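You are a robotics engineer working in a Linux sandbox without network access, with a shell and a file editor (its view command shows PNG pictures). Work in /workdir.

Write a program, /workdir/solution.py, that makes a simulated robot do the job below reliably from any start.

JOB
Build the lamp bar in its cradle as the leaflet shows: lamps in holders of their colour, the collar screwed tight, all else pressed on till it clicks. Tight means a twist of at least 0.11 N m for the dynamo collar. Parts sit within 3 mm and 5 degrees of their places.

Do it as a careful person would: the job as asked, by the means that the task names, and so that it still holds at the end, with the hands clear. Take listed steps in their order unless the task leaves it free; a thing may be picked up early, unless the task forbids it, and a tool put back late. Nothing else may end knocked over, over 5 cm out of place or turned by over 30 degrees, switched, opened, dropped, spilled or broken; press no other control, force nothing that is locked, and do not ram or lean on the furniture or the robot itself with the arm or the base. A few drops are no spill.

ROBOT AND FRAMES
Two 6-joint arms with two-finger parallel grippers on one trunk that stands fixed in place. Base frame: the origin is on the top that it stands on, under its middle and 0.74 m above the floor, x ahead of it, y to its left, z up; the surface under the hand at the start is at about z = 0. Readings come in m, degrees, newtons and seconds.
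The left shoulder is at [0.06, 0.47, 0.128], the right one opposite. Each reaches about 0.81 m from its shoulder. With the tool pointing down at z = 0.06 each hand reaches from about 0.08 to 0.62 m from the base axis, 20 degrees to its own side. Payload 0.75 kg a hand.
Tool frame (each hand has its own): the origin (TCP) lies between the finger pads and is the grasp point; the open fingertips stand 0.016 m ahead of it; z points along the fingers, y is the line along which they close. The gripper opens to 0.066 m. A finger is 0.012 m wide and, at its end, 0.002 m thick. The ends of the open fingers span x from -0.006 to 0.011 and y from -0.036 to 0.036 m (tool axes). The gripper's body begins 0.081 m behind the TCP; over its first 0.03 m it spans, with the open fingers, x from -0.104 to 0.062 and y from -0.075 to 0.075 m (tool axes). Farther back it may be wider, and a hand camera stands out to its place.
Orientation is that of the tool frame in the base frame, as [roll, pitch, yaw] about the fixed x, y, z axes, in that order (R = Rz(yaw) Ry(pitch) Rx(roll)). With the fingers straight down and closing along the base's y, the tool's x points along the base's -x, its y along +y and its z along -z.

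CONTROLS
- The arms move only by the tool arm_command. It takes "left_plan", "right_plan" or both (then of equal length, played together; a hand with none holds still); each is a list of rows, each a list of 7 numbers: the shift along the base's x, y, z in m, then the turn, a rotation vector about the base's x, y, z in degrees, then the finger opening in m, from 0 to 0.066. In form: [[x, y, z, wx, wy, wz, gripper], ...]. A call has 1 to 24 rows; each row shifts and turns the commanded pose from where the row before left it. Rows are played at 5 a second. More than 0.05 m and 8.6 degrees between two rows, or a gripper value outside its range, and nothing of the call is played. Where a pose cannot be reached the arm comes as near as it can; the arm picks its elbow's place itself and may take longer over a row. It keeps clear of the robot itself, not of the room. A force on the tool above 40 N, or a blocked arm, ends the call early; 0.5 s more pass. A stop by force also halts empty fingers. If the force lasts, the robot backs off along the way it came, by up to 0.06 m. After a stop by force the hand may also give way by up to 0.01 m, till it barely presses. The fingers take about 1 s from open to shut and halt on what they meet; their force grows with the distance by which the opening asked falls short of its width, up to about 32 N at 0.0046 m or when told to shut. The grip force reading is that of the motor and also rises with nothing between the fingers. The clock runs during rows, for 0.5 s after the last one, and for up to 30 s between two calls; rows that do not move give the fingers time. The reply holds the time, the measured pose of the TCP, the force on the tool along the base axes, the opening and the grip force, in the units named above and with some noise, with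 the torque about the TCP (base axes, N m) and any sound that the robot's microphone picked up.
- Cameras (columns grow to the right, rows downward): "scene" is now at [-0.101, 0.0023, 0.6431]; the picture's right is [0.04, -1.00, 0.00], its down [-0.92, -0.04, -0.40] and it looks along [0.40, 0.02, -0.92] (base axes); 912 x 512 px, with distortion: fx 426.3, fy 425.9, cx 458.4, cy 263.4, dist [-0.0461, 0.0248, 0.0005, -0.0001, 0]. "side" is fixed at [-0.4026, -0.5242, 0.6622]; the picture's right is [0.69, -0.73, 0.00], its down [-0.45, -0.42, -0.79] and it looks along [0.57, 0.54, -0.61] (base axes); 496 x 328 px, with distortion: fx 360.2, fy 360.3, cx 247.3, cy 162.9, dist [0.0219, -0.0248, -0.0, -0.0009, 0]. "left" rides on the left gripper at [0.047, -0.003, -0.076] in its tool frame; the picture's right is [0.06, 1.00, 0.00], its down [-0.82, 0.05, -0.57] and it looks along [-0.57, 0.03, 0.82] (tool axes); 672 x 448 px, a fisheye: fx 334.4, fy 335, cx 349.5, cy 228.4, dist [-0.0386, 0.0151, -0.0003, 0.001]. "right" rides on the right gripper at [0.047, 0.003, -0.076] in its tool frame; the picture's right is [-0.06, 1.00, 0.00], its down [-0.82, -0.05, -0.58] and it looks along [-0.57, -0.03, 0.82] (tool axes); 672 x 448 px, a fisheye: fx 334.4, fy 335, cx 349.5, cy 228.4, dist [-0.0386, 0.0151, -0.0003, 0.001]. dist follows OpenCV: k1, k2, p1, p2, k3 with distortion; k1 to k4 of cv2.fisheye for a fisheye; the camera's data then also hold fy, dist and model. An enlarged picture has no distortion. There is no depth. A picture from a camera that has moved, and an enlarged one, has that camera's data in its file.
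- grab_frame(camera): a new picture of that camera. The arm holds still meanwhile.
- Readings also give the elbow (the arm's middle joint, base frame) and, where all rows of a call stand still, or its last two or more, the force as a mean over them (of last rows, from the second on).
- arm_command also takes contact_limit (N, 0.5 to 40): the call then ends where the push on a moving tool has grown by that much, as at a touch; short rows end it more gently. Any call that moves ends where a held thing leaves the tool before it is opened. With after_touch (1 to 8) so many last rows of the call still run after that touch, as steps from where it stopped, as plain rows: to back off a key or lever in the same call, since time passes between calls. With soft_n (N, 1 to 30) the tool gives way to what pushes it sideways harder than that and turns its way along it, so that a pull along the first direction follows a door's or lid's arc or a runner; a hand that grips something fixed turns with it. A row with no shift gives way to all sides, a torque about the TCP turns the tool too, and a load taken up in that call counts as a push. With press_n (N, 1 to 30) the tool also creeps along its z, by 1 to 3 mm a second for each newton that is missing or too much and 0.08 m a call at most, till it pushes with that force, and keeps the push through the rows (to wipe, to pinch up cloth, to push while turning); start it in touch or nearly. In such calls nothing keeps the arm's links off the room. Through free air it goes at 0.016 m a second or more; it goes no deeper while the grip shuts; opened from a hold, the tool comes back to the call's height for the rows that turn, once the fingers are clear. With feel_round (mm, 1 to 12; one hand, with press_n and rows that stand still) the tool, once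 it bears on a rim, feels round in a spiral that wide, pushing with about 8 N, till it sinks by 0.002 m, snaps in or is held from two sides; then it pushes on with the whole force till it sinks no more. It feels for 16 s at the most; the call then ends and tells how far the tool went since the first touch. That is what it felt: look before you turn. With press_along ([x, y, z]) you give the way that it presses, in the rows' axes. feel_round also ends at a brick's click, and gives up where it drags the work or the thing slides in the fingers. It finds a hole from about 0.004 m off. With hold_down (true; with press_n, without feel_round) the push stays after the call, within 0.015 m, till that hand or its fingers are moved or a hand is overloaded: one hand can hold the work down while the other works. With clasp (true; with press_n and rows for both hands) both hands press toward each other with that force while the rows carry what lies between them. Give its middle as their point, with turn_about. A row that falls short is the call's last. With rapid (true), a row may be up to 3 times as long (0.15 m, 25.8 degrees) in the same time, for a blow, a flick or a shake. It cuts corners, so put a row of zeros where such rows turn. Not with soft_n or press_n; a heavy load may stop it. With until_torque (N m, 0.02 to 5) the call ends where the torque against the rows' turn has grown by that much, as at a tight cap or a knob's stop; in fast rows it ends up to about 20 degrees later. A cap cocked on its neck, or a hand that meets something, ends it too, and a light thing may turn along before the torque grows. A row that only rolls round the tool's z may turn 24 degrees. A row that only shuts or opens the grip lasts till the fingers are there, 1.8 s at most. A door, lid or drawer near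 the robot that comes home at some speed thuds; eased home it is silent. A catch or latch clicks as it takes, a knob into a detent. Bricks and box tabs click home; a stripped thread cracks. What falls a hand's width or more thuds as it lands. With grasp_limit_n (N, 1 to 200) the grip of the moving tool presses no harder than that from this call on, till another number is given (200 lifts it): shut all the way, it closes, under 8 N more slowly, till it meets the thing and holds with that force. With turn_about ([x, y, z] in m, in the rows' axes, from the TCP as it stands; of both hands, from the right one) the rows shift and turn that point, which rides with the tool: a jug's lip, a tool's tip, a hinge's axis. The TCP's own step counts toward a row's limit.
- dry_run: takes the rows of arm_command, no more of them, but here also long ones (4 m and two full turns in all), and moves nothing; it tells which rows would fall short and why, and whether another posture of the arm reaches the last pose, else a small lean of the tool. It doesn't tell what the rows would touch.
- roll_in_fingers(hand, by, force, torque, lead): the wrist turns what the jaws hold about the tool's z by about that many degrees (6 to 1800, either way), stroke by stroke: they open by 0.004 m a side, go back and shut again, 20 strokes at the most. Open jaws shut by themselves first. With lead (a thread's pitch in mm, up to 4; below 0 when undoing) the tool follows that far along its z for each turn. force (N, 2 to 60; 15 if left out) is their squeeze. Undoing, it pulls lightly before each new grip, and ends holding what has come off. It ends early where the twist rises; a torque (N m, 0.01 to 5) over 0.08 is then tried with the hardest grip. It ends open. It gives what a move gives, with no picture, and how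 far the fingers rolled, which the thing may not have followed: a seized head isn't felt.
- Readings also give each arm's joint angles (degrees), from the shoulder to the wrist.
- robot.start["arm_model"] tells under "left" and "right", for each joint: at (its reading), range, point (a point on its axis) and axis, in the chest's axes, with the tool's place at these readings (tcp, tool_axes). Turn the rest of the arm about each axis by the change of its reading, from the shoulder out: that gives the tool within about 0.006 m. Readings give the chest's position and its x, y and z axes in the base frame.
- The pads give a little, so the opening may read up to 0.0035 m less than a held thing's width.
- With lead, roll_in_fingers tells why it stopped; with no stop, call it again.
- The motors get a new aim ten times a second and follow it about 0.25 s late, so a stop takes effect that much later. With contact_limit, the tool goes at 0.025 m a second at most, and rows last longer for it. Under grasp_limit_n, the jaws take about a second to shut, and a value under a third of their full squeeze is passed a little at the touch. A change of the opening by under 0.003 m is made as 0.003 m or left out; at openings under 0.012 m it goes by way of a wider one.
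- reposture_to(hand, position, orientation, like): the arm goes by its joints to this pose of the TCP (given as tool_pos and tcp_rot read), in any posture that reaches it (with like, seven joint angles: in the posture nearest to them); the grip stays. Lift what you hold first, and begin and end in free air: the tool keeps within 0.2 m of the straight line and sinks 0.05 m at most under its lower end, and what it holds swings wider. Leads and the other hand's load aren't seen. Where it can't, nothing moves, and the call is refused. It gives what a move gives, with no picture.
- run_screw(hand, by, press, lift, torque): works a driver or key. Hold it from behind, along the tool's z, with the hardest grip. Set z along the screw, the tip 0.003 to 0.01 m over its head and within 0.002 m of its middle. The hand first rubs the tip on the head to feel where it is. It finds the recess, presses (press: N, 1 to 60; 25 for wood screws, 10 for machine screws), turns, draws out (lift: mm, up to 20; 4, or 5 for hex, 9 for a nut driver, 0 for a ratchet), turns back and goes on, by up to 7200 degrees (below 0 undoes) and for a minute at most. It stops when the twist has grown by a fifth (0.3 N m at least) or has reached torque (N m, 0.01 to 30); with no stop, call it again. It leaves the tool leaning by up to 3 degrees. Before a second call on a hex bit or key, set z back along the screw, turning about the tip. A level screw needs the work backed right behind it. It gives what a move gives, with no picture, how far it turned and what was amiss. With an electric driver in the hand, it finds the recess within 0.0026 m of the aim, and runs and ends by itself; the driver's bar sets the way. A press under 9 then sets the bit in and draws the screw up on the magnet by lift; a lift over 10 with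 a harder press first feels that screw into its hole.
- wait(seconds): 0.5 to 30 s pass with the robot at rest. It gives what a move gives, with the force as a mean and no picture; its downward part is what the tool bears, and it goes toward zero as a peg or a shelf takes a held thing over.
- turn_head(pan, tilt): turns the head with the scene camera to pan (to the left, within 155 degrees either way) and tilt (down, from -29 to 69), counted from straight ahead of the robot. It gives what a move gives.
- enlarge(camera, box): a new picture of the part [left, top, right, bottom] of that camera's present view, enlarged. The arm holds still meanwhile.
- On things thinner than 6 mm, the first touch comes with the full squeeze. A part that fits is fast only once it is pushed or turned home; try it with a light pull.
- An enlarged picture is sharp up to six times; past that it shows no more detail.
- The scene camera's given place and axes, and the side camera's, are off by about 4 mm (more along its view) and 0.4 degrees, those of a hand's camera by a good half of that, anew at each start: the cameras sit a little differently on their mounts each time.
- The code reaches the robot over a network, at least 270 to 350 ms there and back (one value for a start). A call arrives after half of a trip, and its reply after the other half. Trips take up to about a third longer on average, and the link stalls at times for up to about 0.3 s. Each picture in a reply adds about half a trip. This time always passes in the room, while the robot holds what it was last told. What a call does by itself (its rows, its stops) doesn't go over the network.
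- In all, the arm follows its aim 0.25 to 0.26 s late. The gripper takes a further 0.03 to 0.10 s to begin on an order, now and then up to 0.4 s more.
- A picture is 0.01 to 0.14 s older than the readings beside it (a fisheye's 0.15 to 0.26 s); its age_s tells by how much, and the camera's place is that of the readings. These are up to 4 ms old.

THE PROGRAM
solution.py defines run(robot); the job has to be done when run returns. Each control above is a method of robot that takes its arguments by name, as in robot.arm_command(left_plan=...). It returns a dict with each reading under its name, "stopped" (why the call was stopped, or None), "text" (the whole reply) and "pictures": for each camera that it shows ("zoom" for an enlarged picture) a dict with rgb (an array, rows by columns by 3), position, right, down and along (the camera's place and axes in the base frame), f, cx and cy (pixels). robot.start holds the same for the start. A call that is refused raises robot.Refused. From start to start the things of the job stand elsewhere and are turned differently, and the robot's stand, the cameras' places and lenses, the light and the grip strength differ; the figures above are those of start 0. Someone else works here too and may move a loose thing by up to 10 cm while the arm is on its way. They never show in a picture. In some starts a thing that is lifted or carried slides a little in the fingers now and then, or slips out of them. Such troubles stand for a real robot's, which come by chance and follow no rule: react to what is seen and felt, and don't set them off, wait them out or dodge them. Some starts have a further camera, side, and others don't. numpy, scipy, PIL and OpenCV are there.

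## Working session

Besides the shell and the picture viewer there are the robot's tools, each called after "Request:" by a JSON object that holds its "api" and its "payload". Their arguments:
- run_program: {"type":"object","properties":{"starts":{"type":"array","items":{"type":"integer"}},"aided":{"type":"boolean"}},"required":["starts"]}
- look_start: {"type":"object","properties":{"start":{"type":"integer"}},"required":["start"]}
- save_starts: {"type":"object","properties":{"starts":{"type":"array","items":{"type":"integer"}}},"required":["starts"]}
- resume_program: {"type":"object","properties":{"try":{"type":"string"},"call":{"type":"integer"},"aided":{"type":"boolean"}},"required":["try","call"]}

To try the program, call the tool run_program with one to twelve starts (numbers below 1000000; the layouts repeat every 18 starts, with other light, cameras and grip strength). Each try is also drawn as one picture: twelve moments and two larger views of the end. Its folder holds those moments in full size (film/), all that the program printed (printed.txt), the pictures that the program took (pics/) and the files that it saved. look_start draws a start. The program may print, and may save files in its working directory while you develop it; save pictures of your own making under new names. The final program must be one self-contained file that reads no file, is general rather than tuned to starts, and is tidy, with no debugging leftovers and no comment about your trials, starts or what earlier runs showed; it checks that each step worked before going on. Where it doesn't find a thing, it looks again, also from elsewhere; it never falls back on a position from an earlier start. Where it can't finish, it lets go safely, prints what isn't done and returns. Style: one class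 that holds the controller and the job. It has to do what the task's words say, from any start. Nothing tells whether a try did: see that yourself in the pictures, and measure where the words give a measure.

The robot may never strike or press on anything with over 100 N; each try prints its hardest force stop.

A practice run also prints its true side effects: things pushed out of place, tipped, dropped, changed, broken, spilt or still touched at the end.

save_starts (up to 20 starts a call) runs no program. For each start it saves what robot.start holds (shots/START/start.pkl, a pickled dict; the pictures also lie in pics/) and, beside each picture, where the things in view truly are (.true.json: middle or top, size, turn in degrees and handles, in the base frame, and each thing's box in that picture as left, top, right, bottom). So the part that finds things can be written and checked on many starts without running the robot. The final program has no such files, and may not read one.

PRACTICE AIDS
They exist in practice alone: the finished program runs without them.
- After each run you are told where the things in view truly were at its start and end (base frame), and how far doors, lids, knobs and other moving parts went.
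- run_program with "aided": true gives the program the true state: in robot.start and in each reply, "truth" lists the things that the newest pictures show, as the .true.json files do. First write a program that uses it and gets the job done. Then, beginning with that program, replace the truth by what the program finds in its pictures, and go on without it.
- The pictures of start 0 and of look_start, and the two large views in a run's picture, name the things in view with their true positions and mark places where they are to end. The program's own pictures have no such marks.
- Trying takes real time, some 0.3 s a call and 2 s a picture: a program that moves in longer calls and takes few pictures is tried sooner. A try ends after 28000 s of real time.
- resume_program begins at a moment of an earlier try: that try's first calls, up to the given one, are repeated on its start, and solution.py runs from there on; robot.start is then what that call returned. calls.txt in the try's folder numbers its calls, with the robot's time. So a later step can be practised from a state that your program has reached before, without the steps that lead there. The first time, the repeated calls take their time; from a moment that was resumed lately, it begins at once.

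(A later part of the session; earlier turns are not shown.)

```bash
cd /workdir/dev; cat p3_vision.py | sed -n 1,279p
```

```text
# ---------------------------------------------------------------- pictures

# Hues as (log red/green, log blue/green), counted from the hue of the table top.
HUES = {"table": [(0, 0), (0.02, -0.15)], "wood": [(0.12, 0.07), (0.25, 0.03)], "grey": [(-0.14, 0.24)],
        "red": [(0.35, 0.24), (0.6, 0.15), (0.95, 0.1)], "green": [(-0.43, -0.03), (-0.8, -0.3)],
        "yellow": [(-0.1, -0.35), (0.03, -0.5), (0.06, -0.95)], "blue": [(-0.4, 0.66)],
        "orange": [(0.22, -0.2), (0.42, -0.35), (0.52, -0.7)]}
KINDS_BY_COLOUR = {"red": ["red lamp", "cap"], "green": ["green lamp"], "yellow": ["yellow lamp"],
                   "orange": ["collar"], "blue": ["blinker"], "grey": ["lens", "dynamo", "propeller"]}


def project(view, local):
    """Pixels of points that are given in the camera's own frame."""
    flat = local[..., :2] / np.maximum(local[..., 2:], 1e-3)
    if view.model == "fisheye":
        off = norm(local[..., :2])[..., None] + 1e-12
        angle = np.arctan2(off, local[..., 2:])
        flat = local[..., :2] / off * angle * np.polyval([*view.dist[::-1], 1], angle ** 2)
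    elif view.model == "radial":
        k1, k2, p1, p2, k3 = view.dist
        square, x, y = np.minimum(dot(flat, flat), 4)[..., None], flat[..., :1], flat[..., 1:]
        skew = np.concatenate([2 * p1 * x * y + p2 * (square + 2 * x * x),
                               2 * p2 * x * y + p1 * (square + 2 * y * y)], -1)
        flat = flat * np.polyval([k3, k2, k1, 1], square) + skew
    return flat * view.focal + view.centre


def pixels(view, points):
    return project(view, (points - view.pose[:3, 3]) @ view.pose[:3, :3])


def lookup(image, spots):
    """The image's values at pixels (... x 2), zero outside of it."""
    flat = np.asarray(spots, np.float32).reshape(-1, 2)
    rows = np.resize(flat, (len(flat) // 1000 + 1, 1000, 2))
    values = cv2.remap(image, rows, None, cv2.INTER_LINEAR)
    return values.reshape(-1, *image.shape[2:])[:len(flat)].reshape(spots.shape[:-1] + image.shape[2:])


def log_colours(rgb):
    """Hue (two numbers) and brightness of each pixel."""
    red, green, blue = np.moveaxis(np.log(rgb + np.float32(10)), -1, 0)
    return np.stack([red - green, blue - green, (red + green + blue) / 3], -1)


def colour_maps(view, table_hue, grain):
    """For each colour of the shapes, how well each pixel matches it; grain is the pixels to a millimetre."""
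    tone = log_colours(cv2.GaussianBlur(view.rgb.astype(np.float32), (0, 0), max(0.5, 0.15 * grain)))
    first, second = tone[..., 0] - np.float32(table_hue[0]), tone[..., 1] - np.float32(table_hue[1])
    gaps = {name: np.min([np.hypot(first - a, second - b) for a, b in hues], 0) for name, hues in HUES.items()}
    nearest = np.min(list(gaps.values()), 0)
    maps = {name: np.exp((nearest - gap) * 25) for name, gap in gaps.items()}
    total = sum(maps.values())
    maps = {name: share / total for name, share in maps.items()}
    table = (maps["table"] > 0.7) & (view.free > 0)
    light = tone[..., 2] - (np.median(tone[..., 2][table]) if table.mean() > 0.05 else 4.75)
    maps["dark"] = (1 - ramp(light, -0.7, -0.4)) * (1 - maps["wood"])
    maps["brass"] = maps["yellow"] + maps["orange"]
    maps["board"] = maps["grey"] * (1 - ramp(light, 0, 0.2))
    maps["metal"] = maps["grey"] * ramp(light, -0.75, -0.5)
    maps["pale"] = maps["grey"] * ramp(light, -0.3, -0.1)
    window = (2 * int(14 * grain) + 1,) * 2
    around = cv2.blur(maps["pale"] * light, window) / (cv2.blur(maps["pale"], window) + 1e-4)
    brighter = ramp(light - around, -0.02, 0.12)
    maps["white"] = maps["pale"] * (0.4 + 0.6 * brighter)
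    maps["glass"] = maps["grey"] * ramp(light, -0.55, -0.35) * (1 - 0.5 * brighter)
    return {name: share.astype(np.float32) for name, share in maps.items()}


def cover(mask, view, points, margin=0, value=0):
    """Paints over the convex outline of points."""
    local = (points - view.pose[:3, 3]) @ view.pose[:3, :3]
    local = local[local[:, 2] > 0.02]
    if len(local) > 2:
        hull = cv2.convexHull(np.int32(np.clip(project(view, local), -9999, 9999).round()))
        cv2.fillConvexPoly(mask, hull, value)
        if margin >= 1:
            cv2.polylines(mask, [hull], True, value, 2 * int(margin))


def hide(mask, view, thing, pose, margin=0, within=np.inf):
    """Paints over a thing, or over as much of it as is within a distance from the camera."""
    for solid in thing.solids:
        points = carry(pose, np.vstack([solid.skin[::3, :3], solid.rims[:, :3]]))
        cover(mask, view, points[norm(points - view.pose[:3, 3]) < within], margin)


def likeness(view, thing, poses, halo=1.5 * MM):
    """For each pose, how well the thing's colours show inside its outline and not around it (up to 1)."""
    local = inverse(view.pose) @ poses
    total = weights = 0
    for solid, spots in zip(thing.solids, thing.spots):
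        points = carry(local, spots[:, :3])
        normals = spots[:, 3:] @ np.swapaxes(local[..., :3, :3], -1, -2)
        facing = -dot(normals, unit(points))
        inner, outer = project(view, points), project(view, points + halo * normals)
        front = np.maximum(facing, 0)
        inside = front * lookup(view.free, inner)
        beside = (abs(facing) < 0.3) * lookup(view.free, outer)
        colour = view.maps[solid.colour]
        match = dot(inside, lookup(colour, inner)) / (inside.sum(-1) + 0.1 * front.sum(-1) + 1e-6) * 1.1
        spill = dot(beside, lookup(colour, outer)) / (beside.sum(-1) + 1)
        total, weights = total + solid.weight * (match - 0.6 * spill), weights + solid.weight
    return total / weights


def best_guess(merit, spread, first=600, rounds=5):
    """The steps, drawn within about the spread of zero, for which the merit is highest."""
    chance, spread = np.random.default_rng(1), np.asarray(spread, float)
    steps = chance.normal(size=(first, len(spread))) * spread
    steps[0] = 0
    for round_ in range(rounds + 1):
        merits = merit(steps) - 0.004 * dot(steps / (spread + 1e-9), steps / (spread + 1e-9))
        order = np.argsort(-merits)[:8]
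        if round_ == rounds:
            return steps[order[0]], merits[order[0]]
        jitter = chance.normal(size=(112, len(spread))) * spread * 0.4 * 0.65 ** round_
        steps = np.vstack([steps[order], np.repeat(steps[order], 14, 0) + jitter])


def drawn_outline(view, local, thing):
    """The outline's points, their pixels, the directions across it there and how sure each is to show."""
    points, tangents, trust = outline(thing, inverse(local)[:3, 3])
    spots = project(view, carry(local, points))
    along = project(view, carry(local, points + 0.1 * MM * tangents)) - spots
    return points, spots, unit(along[:, ::-1] * [1, -1]), trust * (carry(local, points)[:, 2] > 0.02)


def edge_merit(view, thing, pose):
    """A function that tells, for poses near the given one, how much of the outline lies on edges (up to 1)."""
    points, _, across, trust = drawn_outline(view, inverse(view.pose) @ pose, thing)
    points, across, trust = (values[::len(points) // 150 + 1] for values in (points, across, trust))
    step = across * max(0.45 * view.grain, 1)

    def merit(poses):
        spots = pixels(view, carry(poses, points))
        ahead, behind = lookup(view.soft, spots + step), lookup(view.soft, spots - step)
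        edge, seen = norm(ahead - behind) / (norm(ahead + behind) / 2 + 60), lookup(view.free, spots) * trust
        return dot(seen, 1 - np.exp(-edge / 0.09)) / (seen.sum(-1) + 0.1 * trust.sum() + 1e-6) * 1.1

    return merit


def find_edges(view, local, thing, reach):
    """Pairs the thing's outline with the strongest edges within reach (pixels) across it."""
    points, spots, across, trust = drawn_outline(view, local, thing)
    offsets = np.linspace(-reach, reach, int(4 * reach) + 5)
    line = spots[:, None] + across[:, None] * offsets[:, None]
    seen = lookup(view.free, line).min(1) > 0.99
    gap = across[:, None] * view.blur
    edge = norm(lookup(view.smooth, line + gap) - lookup(view.smooth, line - gap))
    peak = np.argmax((edge * np.exp(-0.5 * (offsets / reach) ** 2))[:, 1:-1], 1) + 1
    before, top, after = (edge[np.arange(len(peak)), peak + k] for k in (-1, 0, 1))
    found = seen & (top >= before) & (top >= after) & (top > 6)
    offset = offsets[peak] + (offsets[1] - offsets[0]) * (before - after) / np.minimum(
        2 * (before - 2 * top + after), -1e-6)
    weight = trust * np.minimum(top / 25, 1)
    return SimpleNamespace(points=points[found], spots=(spots + across * offset[:, None])[found],
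                           across=across[found], weight=weight[found], seen=trust[seen].sum())


def fit_edges(sightings, spread, reaches, start=None):
    """Adjusts numbers, each expected within its spread of zero, till outlines lie on the pictures' edges.

    sightings(numbers) lists (view, the thing's pose in the camera's frame, thing); reaches are in
    units of each view's blur. Gives the numbers, their information matrix and the share of the
    outlines that found an edge.
    """
    spread = np.asarray(spread, float)
    numbers = np.zeros(len(spread)) if start is None else start
    for reach in reaches:
        pairs = [find_edges(view, local, thing, reach * view.blur) for view, local, thing in sightings(numbers)]

        def misses(values):
            return np.concatenate([dot(project(view, carry(local, pair.points)) - pair.spots, pair.across) / view.blur
                                   for (view, local, _), pair in zip(sightings(values), pairs)])

        miss, trust = misses(numbers), np.concatenate([pair.weight for pair in pairs])
        slopes = np.stack([(misses(numbers + step) - miss) / 0.01 for step in np.diag(spread) * 0.01], -1)
        for scale in (0.5, 0.3, 0.2):
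            weight = trust / (1 + (miss / (scale * reach)) ** 2) / max(0.6, 0.25 * reach) ** 2
            information = slopes.T @ (slopes * weight[:, None]) + np.eye(len(spread))
            step = -np.linalg.solve(information, slopes.T @ (miss * weight) + numbers / spread)
            numbers, miss = numbers + step * spread, miss + slopes @ step
    share = trust[abs(miss) < 0.8].sum() / (sum(pair.seen for pair in pairs) + 5)
    return numbers, information / np.outer(spread, spread), share


def make_view(picture):
    """A picture with its camera, as read; free marks the pixels that nothing known hides."""
    axes = Rotation.from_matrix(np.column_stack([picture["right"], picture["down"], picture["along"]]))
    view = SimpleNamespace(
        rgb=picture["rgb"], model=picture.get("model"), dist=picture.get("dist"),
        focal=np.array([picture["f"], picture.get("fy", picture["f"])]),
        centre=np.array([picture["cx"], picture["cy"]]), read=frame(picture["position"], axes.as_rotvec()),
        free=np.ones(picture["rgb"].shape[:2], np.float32), blur=1.0)
    view.pose = view.read
    view.smooth = cv2.GaussianBlur(view.rgb.astype(np.float32), (0, 0), 0.8)
    return view


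def floor_grid(spacing):
    """Points (rows x columns x 3) on the table's plane, all over the robot's surroundings."""
    x, y = np.meshgrid(np.arange(-0.12, 0.72, spacing), np.arange(-0.6, 0.6, spacing), indexing="ij")
    return np.stack([x, y, 0 * x], -1)


def flat_steps(steps):
    """Poses from three numbers each: a shift along x and y and a turn about z."""
    return frame(steps * [1, 1, 0], steps * [0, 0, 1])


def on_level(view, pixel, height):
    """The point at a height that shows at a pixel."""
    def point(place):
        return np.append(place, height)

    ahead = view.pose[:3, 3] + view.pose[:3, 2] * (height - view.pose[2, 3]) / min(view.pose[2, 2], -0.3)
    return point(least_squares(lambda place: pixels(view, point(place)) - pixel, ahead[:2], x_scale=0.01).x)


def doubts(shifts=(), turns=()):
    return np.array([[*shift, 0, 0, 0] for shift in shifts] + [[0, 0, 0, *turn] for turn in turns])


def varied(thing, pose, ways):
    """A function that gives poses from multiples of doubts: shifts and turns about the thing's middle."""
    middle = pose @ frame(thing.middle)
    return lambda steps: moved(middle, steps @ ways) @ frame(-thing.middle)


def lay_on_edges(views, thing, pose, ways, reaches, start=None):
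    """The pose, within the doubts, at which a thing's outline lies on edges; and the share of it that does.

    Each view may show the thing displaced by about its slack.
    """
    def sightings(steps):
        return [(view, inverse(view.pose) @ shifted(posed(steps[:len(ways)]), step * view.slack), thing)
                for view, step in zip(views, steps[len(ways):])]

    posed = varied(thing, pose, ways)
    start = np.append(np.zeros(len(ways)) if start is None else start, np.zeros(len(views)))
    steps, _, share = fit_edges(sightings, np.ones(len(start)), reaches, start)
    return posed(steps[:len(ways)]), share - 0.004 * steps @ steps


def merit_in(views, thing, pose):
    """A function that tells, for poses near the given one, how well colours and edges fit (up to 2 a view)."""
    on_edges = [edge_merit(view, thing, pose) for view in views]
    return lambda poses: sum(likeness(view, thing, poses) + merit(poses) for view, merit in zip(views, on_edges))


def locate(views, thing, pose, ways, tries=600):
    """A thing's pose within the doubts, and its merit."""
    posed, merit = varied(thing, pose, ways), merit_in(views, thing, pose)
    steps = best_guess(lambda steps: merit(posed(steps)), np.ones(len(ways)), tries)[0]
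    pose = lay_on_edges(views, thing, pose, ways, (4, 3, 2), steps)[0]
    return pose, merit_in(views, thing, pose)(pose) - 0.004 * steps @ steps


def locate_held(views, kind, pose, tool):
    """The pose of a part that is pinched about where it was, or else has slid or swung between the fingers."""
    thing, (x, y, z) = PARTS[kind], tool[:3, :3].T
    twist = (4 if kind == "propeller" else 0.7) * DEG

    def play(slide, swing):
        return doubts([slide * x, 0.5 * MM * y, slide * z], [swing * y, twist * x, twist * z])

    options = []
    for slide, swing, spread in [(2, 0, 1.5)] + [(4, swing, 5) for swing in (0, -12, 12, -26, 26)]:
        found = varied(thing, pose, doubts(turns=[y]))(np.array([swing * DEG]))
        found = locate(views, thing, found, play(slide * MM, spread * DEG))[0]
        found, share = lay_on_edges(views, thing, found, play(1.5 * MM, spread * DEG), (5, 4, 3, 2, 2))
        change = difference(pose @ frame(thing.middle), found @ frame(thing.middle))
        unlikely = 0.008 * norm(change[:3]) / MM + 0.005 * norm(change[3:]) / DEG + 0.06 * bool(options)
        options.append((share + 0.3 * merit_in(views, thing, found)(found) - unlikely, found))
    return max(options, key=lambda option: option[0])[1]
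```

```bash
cd /workdir/dev; ls; cat /tmp/g0.txt | tail -40; cat /tmp/g1.txt | tail -40; ps aux | grep t30 | head
```

```text
__pycache__
aimf.py
an.py
ba.py
bars.pkl
base.py
bench.pkl
build.sh
cal0.pkl
core.py
e41.py
e42.py
e43.py
e44.py
ed.py
ev.py
ex.py
exp.py
fake.py
final.py
from.txt
gd.py
kfit.py
lay0.pkl
lay1.pkl
lay10.pkl
lay11.pkl
lay12.pkl
lay13.pkl
lay14.pkl
lay15.pkl
lay16.pkl
lay17.pkl
lay2.pkl
lay3.pkl
lay4.pkl
lay5.pkl
lay6.pkl
lay7.pkl
lay8.pkl
lay9.pkl
logs.py
p1_geo.py
p2_shapes.py
p3_vision.py
p4_control.py
p5_seeing.py
p6_plan.py
p7_job.py
plot.py
pop.py
prof.py
snaps.py
sol_whole.py
st.py
t1.py
t10.py
t11.py
t12.py
t13.py
t14.py
t15.py
t16.py
t17.py
t18.py
t19.py
t2.py
t20.py
t21.py
t22.py
t23.py
t24.py
t25.py
t26.py
t27.py
t28.py
t3.py
t30.py
t4.py
t5.py
t6.py
t7.py
t8.py
t9.py
texts.py
tr.py
100 [270.  36.] 139s 
102 [170. -14.] 82s 
104 [220.  36.] 68s 
106 [220.  36.] 112s 
108 [120.  36.] 134s [yel carry] [len carry] [len carry] [len carry] [len carry]
110 [220.  36.] 110s 
101 [170.  36.] 87s 
103 [220. -14.] 98s 
105 [170.  36.] 37s greLmE'7.9
107 [120.  36.] 342s redLs"7.3 lenLm5.7 [len carry] [len route] [len route] [len route] lenLm'7.3 [len route] [len route] [len route] [len route] [len route] [len route] [len route] [len route] [len carry] [len route] [len route] [len route] [len route] [len route] [len carry] [len route] FAIL lens [[[326.0, 945.0, 0.0], [-46.0, 162.0, 12.0]]]
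109 [220.  36.] 52s 
agent    10082  0.0  0.0   4320  2684 ?        S    20:06   0:00 grep t30
```

```bash
cd /workdir/dev; cat t30.py; wc -l p*.py; cat p4_control.py
```

```text
from t8 import *
def scatter(seed):
    r=np.random.default_rng(seed); b=builder(seed%18); bar=b.furniture['bar']
    to=np.array([r.choice([.12,.17,.22,.27]),r.choice([-.014,.036]),0]); d=(to-bar[:3,3])*[1,1,0]
    b.furniture={k:shifted(p,d) for k,p in b.furniture.items()}; b.leaflet=shifted(b.leaflet,d)
    old=b.loose; b.loose=[]
    for p in old: p.pose=shifted(p.pose,d)
    for i,p in enumerate(old):
        th=PARTS[p.kind]; m=middle_of(th,p.pose); flat=abs(p.pose[2,2])<0.03 or p.pose[2,2]>0.99
        things=b.surroundings()+[(PARTS[q.kind],q.pose) for q in old[i+1:]]
        def ok(pose):
            mm=middle_of(th,pose); pts=carry(pose,th.cloud)+1.5*MM*EZ
            return b.gaps(pts,things).min()>0 and min(norm(mm[:2]-SHOULDER[h][:2]) for h in SIDE)>0.15 and norm(mm[:2])>0.1
        for k in range(200):
            if not flat and ok(p.pose): break
            pose=moved(p.pose,np.zeros(6)); pose=frame(m+np.append(r.normal(0,.006+.0004*k,2),0))@turned(EZ,r.uniform(0,6.28))@frame(-m)@p.pose
            if ok(pose) and (carry(pose,th.hull)[:,2].min()<2*MM or b.gaps(middle_of(th,pose)[None]*[1,1,0]+3*MM*EZ,b.fixtures())[0]<0): p.pose=pose; break
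        b.loose.append(p)
    return b
def simulate(b,out):
    at={h:b.PARKED for h in SIDE}; b.joints=lambda h:at[h]
    def go(h,goal,opening,load=None):
        if b.route(h,at[h],goal,opening,load) is None: raise Trouble('route')
        at[h]=goal
    def handle(part,pick,seat):
        h=pick.hand; part.failures+=1
        for o in SIDE.keys()-{h}:
            if at[o] is not b.PARKED: go(o,b.PARKED,0.03)
        go(h,b.posture(h,above(part.pose@pick.grasp,HOVER),pick.posture),pick.opening)
        ex=round((pick.opening-b.pinch_width(part.kind,pick.grasp))/MM); b.loose.remove(part); load=carry(inverse(pick.grasp),PARTS[part.kind].cloud); w=b.pinch_width(part.kind,pick.grasp)
        try:
            if pick.rest is not None: go(h,b.posture(h,above(pick.rest@pick.grasp,HOVER),pick.rest_posture),w,load)
            else:
                c,pl,q=b.fits(part.kind,h,pick.grasp,seat,b.surroundings(),-MM); i=np.argmin(c+0.1*norm(q-at[h]))
                go(h,b.posture(h,above(pl[i]@pick.grasp,(STAGES[part.kind][0]+11)*MM),q[i]),w,load)
        except Trouble: b.loose.append(part); raise Trouble('carry')
        if pick.cost>5.5: out.append('%s%s%s%s%s%.1f'%(part.kind[:3],h[0].upper(),'m' if pick.rest is not None else 's','E'*int(abs(pick.grasp[2,1])>.7),{16:'',9:"'",5:'"'}[ex],pick.cost))
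        if pick.rest is not None: b.loose.append(Part(part.kind,pick.rest))
        else: b.fitted.append(Part(part.kind,seat))
    def start_over(kind,seat,t):
        b.restlessness+=0.3; out.append(f'[{kind[:3]} {str(t)[:6]}]')
        for h in SIDE: at[h]=b.PARKED
    b.handle=handle; b.start_over=start_over; b.screw_tight=lambda *a:None
    b.clear_the_way()
    for k,y,z in sum(STEPS,[]):
        try: b.install(k,b.seat(y,z))
        except Trouble as e:
            out.append(f'FAIL {k} '+str([np.round(p.pose[:3,2:].T*1000).tolist() for p in b.loose_parts(k)])); b.fitted.append(Part(k,b.seat(y,z))); b.loose=[p for p in b.loose if p.failures<3]; break
if __name__=='__main__':
  for n in range(*map(int,sys.argv[1:])):
    b=scatter(n); t=time.time(); out=[]; simulate(b,out)
    print(n,np.round(b.furniture['bar'][:2,3]*1000),'%ds'%(time.time()-t),' '.join(out),flush=True)
   229 p1_geo.py
   210 p2_shapes.py
   299 p3_vision.py
   281 p4_control.py
   378 p5_seeing.py
   214 p6_plan.py
   500 p7_job.py
    11 plot.py
     9 pop.py
    45 prof.py
  2176 total
# ---------------------------------------------------------------- the controller and the job

# Where a hand looks from to calibrate its arm: a place beside the bar (for the left hand), then in degrees
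# the heading that it leans toward (counted from its shoulder's), how far it leans, and its roll.
CALIBRATION_POSES = [(0.0, 0.14, 0.15, 0, 10, 0), (0.0, -0.06, 0.11, 0, 40, 0), (0.02, 0.08, 0.11, 70, 40, 20),
                     (0.06, 0.04, 0.12, 30, 20, 150), (0.07, 0.14, 0.11, -70, 40, -10),
                     (0.06, 0.18, 0.20, -20, 35, -150), (0.08, 0.15, 0.12, 140, 20, -70)]
# Where the left hand looks from in search of a part; the right one does so from across.
LOOKOUTS = [(0.2, 0.1), (0.3, 0.33), (0.08, 0.2), (0.4, 0.1), (0.45, 0.4), (-0.03, 0.17)]
HOVER = 0.035
# The collar: the torque asked (N m), its thread's pitch (mm) and its thread's length (degrees).
COLLAR_TORQUE, COLLAR_PITCH, COLLAR_THREAD = 0.19, 2, 1080


class Trouble(Exception):
    """A step did not work out."""


@dataclass(eq=False)
class Part:
    """A part as last seen: how well it was recognised, how well its colours show, and how often it gave trouble."""
    kind: str
    pose: np.ndarray
    merit: float = 1.5
    shows: float = 0.6
    failures: int = 0

    def stands_in(self, seat):
        return norm(self.pose[:2, 3] - seat[:2, 3]) < 5 * MM


class LampBarBuilder:
    PARKED = np.array([5, -15, 95, 0, 90, 0]) * DEG
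    # Expected errors of an arm: its joints' zeros, its foot's pose and its camera's pose on the hand.
    ARM_SPREAD = np.array([2 * DEG] * 6 + [6 * MM, 6 * MM, 3 * MM] + [0.5 * DEG] * 3
                          + [2.2 * MM, 2.2 * MM, 3.5 * MM] + [0.25 * DEG] * 3)

    def __init__(self, robot):
        self.robot, self.reply = robot, robot.start
        self.wide = {name: make_view(robot.start["pictures"][name]) for name in ("scene", *SIDE)}
        self.mount = {hand: inverse(self.read_pose(hand)) @ self.wide[hand].read for hand in SIDE}
        self.aim = {hand: self.joints(hand) - joint_give(self.joints(hand))[0] for hand in SIDE}
        self.opening, self.strain = dict.fromkeys(SIDE, FULLY_OPEN), dict.fromkeys(SIDE, 0)
        self.errors = {hand: np.zeros(18) for hand in SIDE}
        self.fixes = {hand: [] for hand in SIDE}
        self.scene_error, self.table_hue = np.eye(4), {}
        self.furniture, self.leaflet = {}, None
        self.loose, self.fitted, self.held = [], [], None
        # For each place along the bar: the clicks heard there that no fitted part accounts for.
        self.clicks, self.station = Counter(), 0
        self.chance, self.restlessness = np.random.default_rng(0), 0

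    # ------------------------------------------------------------ moving

    def call(self, control, **arguments):
        try:
            reply = getattr(self.robot, control)(**arguments)
        except self.robot.Refused as refusal:
            raise Trouble(f"{control} was refused: {refusal}") from refusal
        heard = reply["text"].partition("heard:")[2].split("\n")[0]
        self.clicks[self.station] += heard.count("snap") - heard.count("pop")
        if "left_tool_pos" in reply:
            self.reply = reply
        return reply

    def joints(self, hand):
        return np.delete(self.reply[hand + "_joint angles"], 2) * DEG

    def read_pose(self, hand):
        turn = Rotation.from_euler("xyz", self.reply[hand + "_tcp_rot"], degrees=True)
        return frame(self.reply[hand + "_tool_pos"], turn.as_rotvec())

    @staticmethod
    def foot(hand, errors):
        return frame(SHOULDER[hand]) @ nudge(errors[6:12]) @ frame(-SHOULDER[hand])

    def true_pose(self, hand, joints, errors=None):
        """Where the tool truly is at these joint readings."""
        errors = self.errors[hand] if errors is None else errors
        return self.foot(hand, errors) @ tool_pose(hand, joints + errors[:6])

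    def postures(self, hand, tool):
        """The joint readings (... x 2 x 6) at which the tool truly has these poses."""
        return solve_arm(hand, inverse(self.foot(hand, self.errors[hand])) @ tool) - self.errors[hand][:6]

    def posture(self, hand, tool, like=None):
        """Of the postures for a tool pose, the one nearest to the given or the present one."""
        like = self.joints(hand) if like is None else like
        options = self.postures(hand, tool)
        if np.isnan(options).any():
            raise Trouble("a pose is out of reach")
        options = like + (options - like + np.pi) % (2 * np.pi) - np.pi
        return options[np.argmin(norm(options - like))]

    def tool(self, hand):
        """Where the tool truly is now."""
        joints = self.joints(hand)
        return self.true_pose(hand, joints) @ inverse(tool_pose(hand, joints)) @ self.read_pose(hand)

    def fell_short(self):
        return "out of reach" in self.reply["text"]

    def felt_strain(self, hand):
        """How far the motors' aim lies beyond the arm's place, going by the load on the tool."""
        joints, load = self.joints(hand), np.append(self.reply[hand + "_force"], self.reply[hand + "_wrist_torque"])
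        levers = difference(tool_pose(hand, joints), tool_pose(hand, joints + 1e-4 * np.eye(6))) / 1e-4
        return -levers @ load / STIFFNESS

    def play(self, hand, rows):
        rows = np.reshape(rows, (-1, 6))
        plan = np.column_stack([rows[:, :3], rows[:, 3:] / DEG, np.full(len(rows), self.opening[hand])]).tolist()
        for first in range(0, len(plan), 24):
            if self.call("arm_command", **{hand + "_plan": plan[first:first + 24]})["stopped"] or self.fell_short():
                break
        return self.reply["stopped"]

    def drive(self, hand, aims, pace=1.0):
        """Takes the motors' aim through joint angles; rows cannot lead through a straight wrist, so that is skipped."""
        aims = [self.aim[hand], *aims]
        fine = np.vstack([np.linspace(a, b, 40, endpoint=False) for a, b in zip(aims, aims[1:])] + aims[-1:])
        self.aim[hand] = aims[-1]
        bent = np.union1d(np.flatnonzero(abs(fine[:, 4]) > 7 * DEG), [0, len(fine) - 1])
        start = 0
        for before, after in zip(bent, bent[1:]):
            if fine[before, 4] * fine[after, 4] < 0:
                if self.glide(hand, fine[start:before + 1], pace):
                    return self.reply["stopped"]
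                start = after if self.reposture(hand, fine[after]) else before
                if self.reply["stopped"]:
                    return self.reply["stopped"]
        return self.glide(hand, fine[start:], pace)

    def reposture(self, hand, joints):
        """Has the arm go to a posture by its joints; tells whether it agreed to."""
        pose, like = tool_pose(hand, joints), np.insert(joints / DEG, 2, 0).tolist()
        angles = Rotation.from_matrix(pose[:3, :3]).as_euler("xyz", degrees=True).tolist()
        with suppress(Trouble):
            self.call("reposture_to", hand=hand, position=pose[:3, 3].tolist(), orientation=angles, like=like)
            return True
        return False

    def glide(self, hand, path, pace):
        """Plays a dense path of joint angles in rows that use the given share of what a row may do."""
        path = np.vstack([path[0], path])
        poses = tool_pose(hand, path)
        steps = difference(poses[:-1], poses[1:])
        effort = np.max([norm(steps[:, :3]) / 0.042, norm(steps[:, 3:]) / (7.8 * DEG),
                         abs(np.diff(path, axis=0)).max(1) / (10 * DEG)], 0) + 1e-9
        effort = np.append(0, np.cumsum(effort))
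        marks = np.linspace(0, effort[-1], int(effort[-1] / pace) + 2)
        poses = tool_pose(hand, np.stack([np.interp(marks, effort, column) for column in path.T], -1))
        return self.play(hand, np.vstack([difference(poses[:-1], poses[1:]), np.zeros((int(2 * pace), 6))]))

    def follow(self, hand, postures, pace=1.0, strain=0):
        """Moves through postures, leading each joint by its sag, its friction and at the end a strain.

        Without strain the arm is taken to be free, so its place at the end tells anew where the aim lies.
        """
        before = self.joints(hand)
        sag, stick = joint_give(before)
        lead, aims = np.clip(self.aim[hand] - self.strain[hand] - (before - sag), -stick, stick), []
        for joints, share in zip(postures, np.arange(1, len(postures) + 1) / len(postures)):
            sag, stick = joint_give(joints)
            lead = np.clip(lead + 6 * (joints - before), -stick, stick)
            aims.append(joints - sag + lead + share * strain + (1 - share) * self.strain[hand])
            before = joints
        stopped, self.strain[hand] = self.drive(hand, aims, pace), strain
        if stopped or not np.any(strain):
            off = self.joints(hand) - postures[-1]
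            self.aim[hand] = self.aim[hand] - strain + off - 0.4 * np.clip(off, -0.25 * DEG, 0.25 * DEG)
            self.strain[hand] = 0
        elif self.fell_short():
            self.strain[hand] = self.felt_strain(hand)
            self.aim[hand] = self.joints(hand) - joint_give(self.joints(hand))[0] + self.strain[hand]
        return stopped

    def line(self, hand, goal, pace=0.6, strain=0):
        """Moves the tool straight to a pose."""
        start, joints = self.tool(hand), self.joints(hand)
        step, postures = difference(start, goal), [self.posture(hand, start)]
        count = int(max(norm(step[:3]) / 0.015, norm(step[3:]) / (8 * DEG))) + 1
        for share in np.arange(1, count + 1) / count:
            postures.append(self.posture(hand, moved(start, share * step), postures[-1]))
        return self.follow(hand, np.array(postures[1:]) + joints - postures[0], pace, strain)

    def miss(self, hand, goal, point=np.zeros(3)):
        """From where a point of the tool is to where it should be."""
        return (carry(goal, point[None]) - carry(self.tool(hand), point[None]))[0]

    def grip(self, hand, opening):
        self.opening[hand] = float(np.clip(opening, 0, FULLY_OPEN))
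        self.play(hand, np.zeros(6))
        return self.reply[hand + "_gripper_width"]

    # ------------------------------------------------------------ keeping clear

    def surroundings(self, without=None):
        """Everything that stands about, as (shape, pose)."""
        return (self.fixtures() + [(LEAFLET, self.leaflet)]
                + [(PARTS[part.kind], part.pose) for part in self.loose + self.fitted if part is not without]
                + self.robot_body())

    def gaps(self, points, things):
        """How far points are from the table, what borders it and the things, up to a few centimetres."""
        inside = carry(inverse(self.furniture["bar"]), points)
        aside = np.where(points[..., 2] < NEIGHBOUR_HEIGHT, abs(inside[..., 1]), inside[..., 1])
        gaps = np.min([points[..., 2], TABLE[0, 0] - inside[..., 0], TABLE[0, 1] + 0.01 - aside], 0)
        for thing, pose in things:
            corners = carry(pose, thing.hull)
            low, high = corners.min(0) - 0.03, corners.max(0) + 0.03
            near = (points[..., 2] < high[2]) & (points[..., 0] > low[0]) & (points[..., 0] < high[0])
            near &= (points[..., 1] > low[1]) & (points[..., 1] < high[1])
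            if near.any():
                gaps[near] = np.minimum(gaps[near], thing.gap((points[near] - pose[:3, 3]) @ pose[:3, :3]))
        return gaps

    def clearance(self, hand, postures, opening, things, load=None):
        """For each posture, the least room that the arm has to spare; its bulkier parts need more."""
        points = hand_points(round(opening, 3))
        needs = 9 * MM * ramp(-points[:, 2], 0, 0.08)
        if load is not None:
            points, needs = np.vstack([points, load]), np.append(needs, np.zeros(len(load)))
        joints = postures + self.errors[hand][:6]
        elbow, wrist, tool = arm_links(hand, joints)
        forearm = elbow[:, None] + (wrist - elbow)[:, None] * np.linspace(0, 1, 8)[:, None]
        arm = np.concatenate([carry(tool, points), forearm, upper_arm_corners(hand, joints)], 1)
        gaps = self.gaps(carry(self.foot(hand, self.errors[hand]), arm), things)
        return (gaps - np.append(needs, np.full(10, 0.028))).min(1)

    def route(self, hand, start, goal, opening, load=None):
        """Postures that lead from one to another with room to spare, or else barely clear; or None."""
        def raised(joints, rise):
            tool, postures = self.true_pose(hand, joints), [joints]
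            for height in np.arange(0.02, rise + MM, 0.02):
                postures.append(self.posture(hand, shifted(tool, height * EZ), postures[-1]))
            return postures

        things, tightest, best = self.surroundings(), -3 * MM, None
        ends = self.clearance(hand, np.array([start, goal]), opening, things, load)
        detours = [([], [0.5]), ([1, 2], [0.5]), (range(6), [0.5]), ([1, 2], [0, 1]), (range(1, 6), [0, 1])]
        for (homeward, shares), rise in product(detours, [0, 0.04, 0.08, 0.14, 0.2]):
            try:
                up, down = raised(start, rise), raised(goal, rise)[::-1]
            except Trouble:
                continue
            between = up[-1] + np.outer(shares, down[0] - up[-1])
            corners = up + list(np.where(np.isin(range(6), homeward), self.PARKED, between)) + down
            path = np.vstack([np.linspace(a, b, int(abs(b - a).max() / (3 * DEG)) + 1, endpoint=False)
                              for a, b in zip(corners, corners[1:])] + [goal])
            if joint_room(path).min() < min(0, joint_room(start)):
                continue
            away = norm(self.true_pose(hand, path)[:, None, :3, 3] - self.true_pose(hand, path[[0, -1]])[:, :3, 3])
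            wanted = np.minimum(0.02, (ends - 2 * MM + 0.2 * away).min(1))
            room = self.clearance(hand, path, opening, things, load)
            if (room > wanted).all():
                return corners[1:]
            spare = (room - np.minimum(wanted, wanted / 4)).min()
            if spare > tightest:
                tightest, best = spare, corners[1:]
        return best

    def travel(self, hand, goal):
        """Takes an arm to a posture by a clear way."""
        held = self.held
        load = carry(held.in_hand, PARTS[held.kind].cloud) if held and held.hand == hand else None
        width = max(self.opening[hand], self.reply[hand + "_gripper_width"])
        for _ in range(4):
            path = self.route(hand, self.joints(hand), goal, width, load)
            if path is None:
                raise Trouble("no clear way for the arm")
            if self.follow(hand, path):
                raise Trouble(self.reply["stopped"])
            off = difference(self.true_pose(hand, goal), self.tool(hand))
            if norm(off[:3]) < 0.015 and norm(off[3:]) < 4 * DEG and abs(self.joints(hand) - goal).max() < 25 * DEG:
                return
        raise Trouble("the arm does not get there")

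    def park(self, hand):
        if abs(self.joints(hand) - self.PARKED).max() > 4 * DEG:
            self.travel(hand, self.PARKED)
```

```bash
cd /workdir/dev; cat p6_plan.py
```

```text
    # ------------------------------------------------------------ planning

    @staticmethod
    def pinch_width(kind, grasp):
        if abs(grasp[2, 1]) > 0.7:
            return np.ptp(PARTS[kind].hull[:, 2])
        return (13.5 if kind == "blinker" and abs(grasp[0, 1]) > 0.7 else PINCH[kind][2]) * MM

    @staticmethod
    def approaches(kind, pose, to_fit):
        """How a hand may be turned to a part, in the part's frame, as (cost, heading, lean, roll)."""
        up = pose[2, :3]
        if abs(up[2]) < 0.7:
            headings = bearing(up) + np.array([0, -15, 15] + [-30, 30] * (not to_fit)) * DEG
            leans = [40, 45, 52, 60, 75, 90, 105, 120, 135]
        else:
            headings, leans = np.arange(12) * 30 * DEG, [0, 25, 45] if up[2] > 0 else [180, 155, 135]
        sides = np.unique(np.round(headings / (90 * DEG)) % 4) * 90 * DEG if kind == "blinker" else headings
        ways = [(0, heading, lean * DEG, 0) for heading, lean in product(sides, leans)
                if not to_fit or lean <= (0 if kind == "collar" else 60)]
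        if abs(up[2]) < 0.7 and not to_fit and kind != "dynamo":
            ways += [(1.5, heading, 90 * DEG, 90 * DEG) for heading in headings]
        return ways

    @staticmethod
    def blade_cost(tools):
        """What it costs that the fingertips, open or shut, come near the propeller's blades or brush them."""
        tips = carry(tools, np.array(list(product(np.linspace(-4, 9, 6), (-18, -14, -10, 10, 14, 18), [16]))) * MM)
        room, raised = (np.min([blade.gap(tips + lift * EZ) for blade in BLADES], (0, 2)) for lift in (0, 1.5 * MM))
        return np.where(raised > 0, 2 * (1 - ramp(room, 0, 2 * MM)), np.inf)

    def grasps(self, kind, pose, things, to_fit):
        """Ways to pinch a part where it rests, across or end to end, as (cost, the tool's pose in its frame)."""
        low, high, _ = np.array(PINCH[kind]) * MM
        ends, axis = PARTS[kind].hull[:, 2], np.outer(np.arange(low + MM / 2, high, MM), EZ)
        found = []
        for own, heading, lean, endwise in self.approaches(kind, pose, to_fit):
            heights = [(ends.min() + ends.max()) / 2] if endwise else np.arange(low + MM, high + 6 * MM, MM)
            heights, depths = np.meshgrid(heights, np.arange(0, 0.021, MM))
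            grasps = (frame(np.outer(heights, EZ)) @ leaning((0, 0, 0), heading, lean, endwise)
                      @ frame(np.outer(depths - FINGERTIP, EZ)))
            width = self.pinch_width(kind, grasps[0])
            for roll in 0, np.pi:
                tools = grasps @ turned(EZ, roll) @ frame(-PAD_MIDDLE * EX)
                x, _, z = np.moveaxis(carry(inverse(tools), axis) - PAD_MIDDLE * EX, -1, 0)
                pad = ramp(np.minimum(FINGERTIP - z, 5 * MM + 0.32 * (FINGERTIP - z) - abs(x)), 0, 2.5 * MM).sum(1)
                tips = carry(tools, np.array(list(product((-4, 9), (-1, 1), [1]))) * [MM, width / 2, FINGERTIP])
                room = self.gaps(carry(pose, tips), things).min(1)
                foot = tips[..., 2].min(1) - low if to_fit else np.ones(len(tips))
                cost = (4 / (pad + 0.1) + 0.3 * (1 - ramp(room, 0, 2.5 * MM)) + 20 * abs(depths.ravel() - 0.007)
                        + 0.4 * (1 - ramp(foot, 0, 4 * MM)))
                if kind == "propeller":
                    cost += self.blade_cost(tools)
                cost[(room < MM) | (foot < 1.5 * MM) | (pad < 2)] = np.inf
                if np.isfinite(cost).any():
                    found.append((own + cost.min() + 2 * abs((pose @ tools[0])[2, 1]), tools[cost.argmin()]))
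        return found

    def reach(self, hand, tools, openings, things, margin=0.3 * MM, press=False):
        """For tool poses that are come at from above: the cost (inf if not possible) and posture of each."""
        postures = self.postures(hand, tools)
        hover = self.postures(hand, above(tools, HOVER))
        room = np.minimum(joint_room(postures), joint_room(hover))
        postures = np.nan_to_num(postures)
        cost = (2 * (1 - ramp(room, 2 * DEG, 15 * DEG)) + 0.6 * (1 - ramp(abs(postures[..., 4]), 5 * DEG, 25 * DEG))
                + 0.15 * norm(postures[..., [3, 5]]) + 1.5 * (1 - ramp(postures[..., 2], 25 * DEG, 70 * DEG)))
        if press:
            give = joint_loads(hand, postures, np.zeros(3), -EZ) / STIFFNESS
            body = carry(tool_pose(hand, np.stack([postures, postures + 30 * give])), hand_points(0.02)[::9])
            cost += 60 * norm(give) + 2.5 * (1 - ramp(TRUNK.gap(body).min((0, -1)), 0, 0.02))
            cost += 4 * ramp(norm(tools[:, None, :2, 3] - SHOULDER[hand][:2]), 0.54, 0.62)
        cost[(room < 3 * DEG) | (abs(np.nan_to_num(hover) - postures).max(-1) > 40 * DEG)] = np.inf
        postures, cost = postures[np.arange(len(cost)), cost.argmin(1)], cost.min(1)
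        fine = np.isfinite(cost)
        if fine.any():
            spare = np.min([self.clearance(hand, postures[fine], opening, things) for opening in openings], 0)
            raised = self.clearance(hand, self.postures_near(hand, above(tools[fine], 4 * MM), postures[fine]),
                                    max(openings), things)
            cost[fine] += np.where(spare > margin, 2 * (1 - ramp(raised, 0, 4.5 * MM)), np.inf)
        return cost, postures

    def postures_near(self, hand, tools, like):
        options = self.postures(hand, tools)
        return options[np.arange(len(like)), np.nan_to_num(norm(options - like[:, None]), nan=99).argmin(1)]

    def picks(self, kind, pose, things, to_fit):
        """Ways to pick a part up, the best first."""
        found, by_width = [], {}
        for own, grasp in self.grasps(kind, pose, things, to_fit):
            by_width.setdefault(self.pinch_width(kind, grasp), []).append((own, grasp))
        for hand, (width, grasps) in product(SIDE, by_width.items()):
            for extra, penalty in (0.016, 0), (0.009, 0.4), (0.005, 1.2):
                if not grasps:
                    break
                tools = pose @ np.array([grasp for _, grasp in grasps])
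                costs, postures = self.reach(hand, tools, (width, width + extra), things)
                found += [SimpleNamespace(cost=cost + own + penalty + self.restlessness * self.chance.random(),
                                          hand=hand, grasp=grasp, posture=posture, opening=width + extra, rest=None)
                          for cost, posture, (own, grasp) in zip(costs, postures, grasps) if np.isfinite(cost)]
                grasps = [grasp for grasp, cost in zip(grasps, costs) if cost > 1]
        return sorted(found, key=lambda pick: pick.cost)

    def fits(self, kind, hand, grasp, seat, things, margin=1.3 * MM):
        """Ways to bring a part so held to its seat, best in the head's view: costs, its poses there, postures."""
        turns = np.array(FITTING_TURNS.get(kind, range(0, 360, 15))) * DEG
        poses, width = seat @ turned(EZ, turns), self.pinch_width(kind, grasp)
        costs, postures = self.reach(hand, poses @ grasp, (width + 0.009,), things, margin, press=True)
        spots, eye = carry(seat, PARTS[kind].spots[0][::8, :3]), self.wide["scene"].pose[:3, 3]
        rays = spots[:, None] + unit(eye - spots)[:, None] * np.geomspace(0.003, 0.25, 24)[:, None]
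        for k in np.flatnonzero(np.isfinite(costs)):
            hidden = inside_hand(carry(inverse(poses[k] @ grasp), rays), width).any(1).mean()
            costs[k] += 1.5 * ramp(hidden, 0.4, 0.85) * (kind != "collar")
        return costs, poses, postures

    def plan_direct(self, kind, pose, seat, things):
        """The best pick from which a part can go straight to its seat, or None."""
        best = None
        for pick in self.picks(kind, pose, things, to_fit=True):
            if best and pick.cost > best.cost - 0.2:
                break
            pick.cost += self.fits(kind, pick.hand, pick.grasp, seat, things)[0].min()
            pick.cost += TOP_VIEW_COST[kind] * (pick.grasp[2, 0] > 0.1)
            if np.isfinite(pick.cost) and (best is None or pick.cost < best.cost):
                best = pick
        return best

    def free_spots(self, hand, things):
        """A few places on the table, with room around them, where a hand works well."""
        grid = floor_grid(0.02).reshape(-1, 3)
        inside = carry(inverse(self.furniture["bar"]), grid)
        grid = grid[(abs(inside[:, 1]) < 0.36) & (inside[:, 0] > -0.2) & (inside[:, 0] < 0.17)]
        grid = grid[norm(grid - self.furniture["bar"][:3, 3]) > PARTS["propeller"].radius + 0.03]
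        room = np.min([thing.gap(carry(inverse(pose), grid + 5 * MM * EZ)) for thing, pose in things], 0)
        cost = (abs(norm(grid[:, :2] - SHOULDER[hand][:2]) - 0.38) + 0.5 * norm(grid - self.furniture["bar"][:3, 3])
                - 4 * np.minimum(room, 0.065))
        spots = []
        for spot in grid[room > 0.03][np.argsort(cost[room > 0.03])]:
            if len(spots) < 4 and all(norm(spot - other) > 0.07 for other in spots):
                spots.append(spot)
        return spots

    @staticmethod
    def rests(kind, grasp, spot, tilt, hand):
        """Poses in which a part so held may be put down at a spot; a lying one has its top toward a shoulder."""
        thing = PARTS[kind]
        rolled = turned(EY, tilt) @ turned(EZ, np.arange(0, 360, 90 if kind == "blinker" else 5) * DEG)
        heights = (rolled @ grasp)[:, 2]
        upright = rolled[np.argmin(3 * abs(heights[:, 1]) + heights[:, 2]) if tilt else 0] @ frame(-thing.middle)
        headings = bearing(SHOULDER[hand] - spot) + np.array([0, -30, 30] if tilt else range(0, 360, 45)) * DEG
        return shifted(turned(EZ, headings) @ upright, spot - carry(upright, thing.hull)[:, 2].min() * EZ)

    def put_downs(self, kind, pick, spots, tilt, things):
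        """The pick, once for each pose in which it can put its part down at one of the spots."""
        rests = [(rest, (k, hand, turn)) for k, spot in enumerate(spots) for hand in SIDE
                 if 0.25 < norm(spot - SHOULDER[hand]) < 0.6
                 for turn, rest in enumerate(self.rests(kind, pick.grasp, spot, tilt, hand))]
        if not rests:
            return []
        tools = shifted(np.array([rest for rest, _ in rests]), 2 * MM * EZ) @ pick.grasp
        costs, postures = self.reach(pick.hand, tools, (self.pinch_width(kind, pick.grasp) + 0.01,), things)
        return [SimpleNamespace(**{**vars(pick), "cost": pick.cost + cost, "rest": rest, "rest_posture": posture,
                                   "where": where if tilt else where[0]})
                for (rest, where), cost, posture in zip(rests, costs, postures)
                if np.isfinite(cost) and self.gaps(carry(rest, PARTS[kind].cloud) + 2 * MM * EZ, things).min() > 0]

    def yet_to_come(self, kind):
        """The parts, as (shape, pose), that are not fitted now but may be by the time that one of a kind is."""
        last = max(k for k, step in enumerate(STEPS) if any(other == kind for other, _, _ in step))
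        return [(PARTS[other], self.seat(y, z)) for step in STEPS[:last + (KIT[kind] > 1)] for other, y, z in step]

    def plan_move(self, kind, pose, seat, things, limit=np.inf):
        """The best pick, with a pose to put the part down in from which it is easy to fit; or None."""
        picks = self.picks(kind, pose, things, to_fit=False)
        spots = [spot for hand in SIDE for spot in self.free_spots(hand, things)]
        for tilt in [0, 90 * DEG] if kind in STANDING else [90 * DEG]:
            options = [option for hand in SIDE for pick in [pick for pick in picks if pick.hand == hand][:8]
                       for option in self.put_downs(kind, pick, spots, tilt, things)]
            options.sort(key=lambda option: option.cost)
            best, tried = None, set()
            for option in options:
                if option.where not in tried and option.cost + 1 < (best.cost if best else limit):
                    tried.add(option.where)
                    onward = self.plan_direct(kind, option.rest, seat, things)
                    option.cost += 0.5 + (onward.cost if onward else 20 + norm(option.rest[:3, 3] - seat[:3, 3]))
                    if option.cost < (best.cost if best else limit):
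                        best = option
            if best:
                return best
        return None

    def choose(self, kind, seat):
        """The part to handle next for a seat, and how: straight to the seat, or to a better place first.

        Where nothing can be taken clear of everything, the fingers may nudge what is next to it.
        """
        parts = sorted(self.loose_parts(kind), key=lambda part: part.failures + norm(part.pose[:3, 3] - seat[:3, 3]))
        parts = [part for part in parts if part.stands_in(seat)] or parts
        for nudging in 0, 2 * MM, 4 * MM, 8 * MM:
            best, chosen = np.inf, None
            for direct, part in product([True, False], parts):
                if best < part.failures + (1.3 if direct else 2.6):
                    continue
                things = [(shrunk(thing, nudging), pose) for thing, pose in self.surroundings(without=part)]
                pick = (self.plan_direct(kind, part.pose, seat, things) if direct
                        else self.plan_move(kind, part.pose, seat, things, best - part.failures))
                if pick and pick.cost + part.failures < best:
                    best, chosen = pick.cost + part.failures, (part, pick)
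            if chosen:
                return chosen
        raise Trouble(f"no way to take a {kind}")

    def seat(self, y, z):
        return self.furniture["bar"] @ frame((0, y * MM, z * MM))
```

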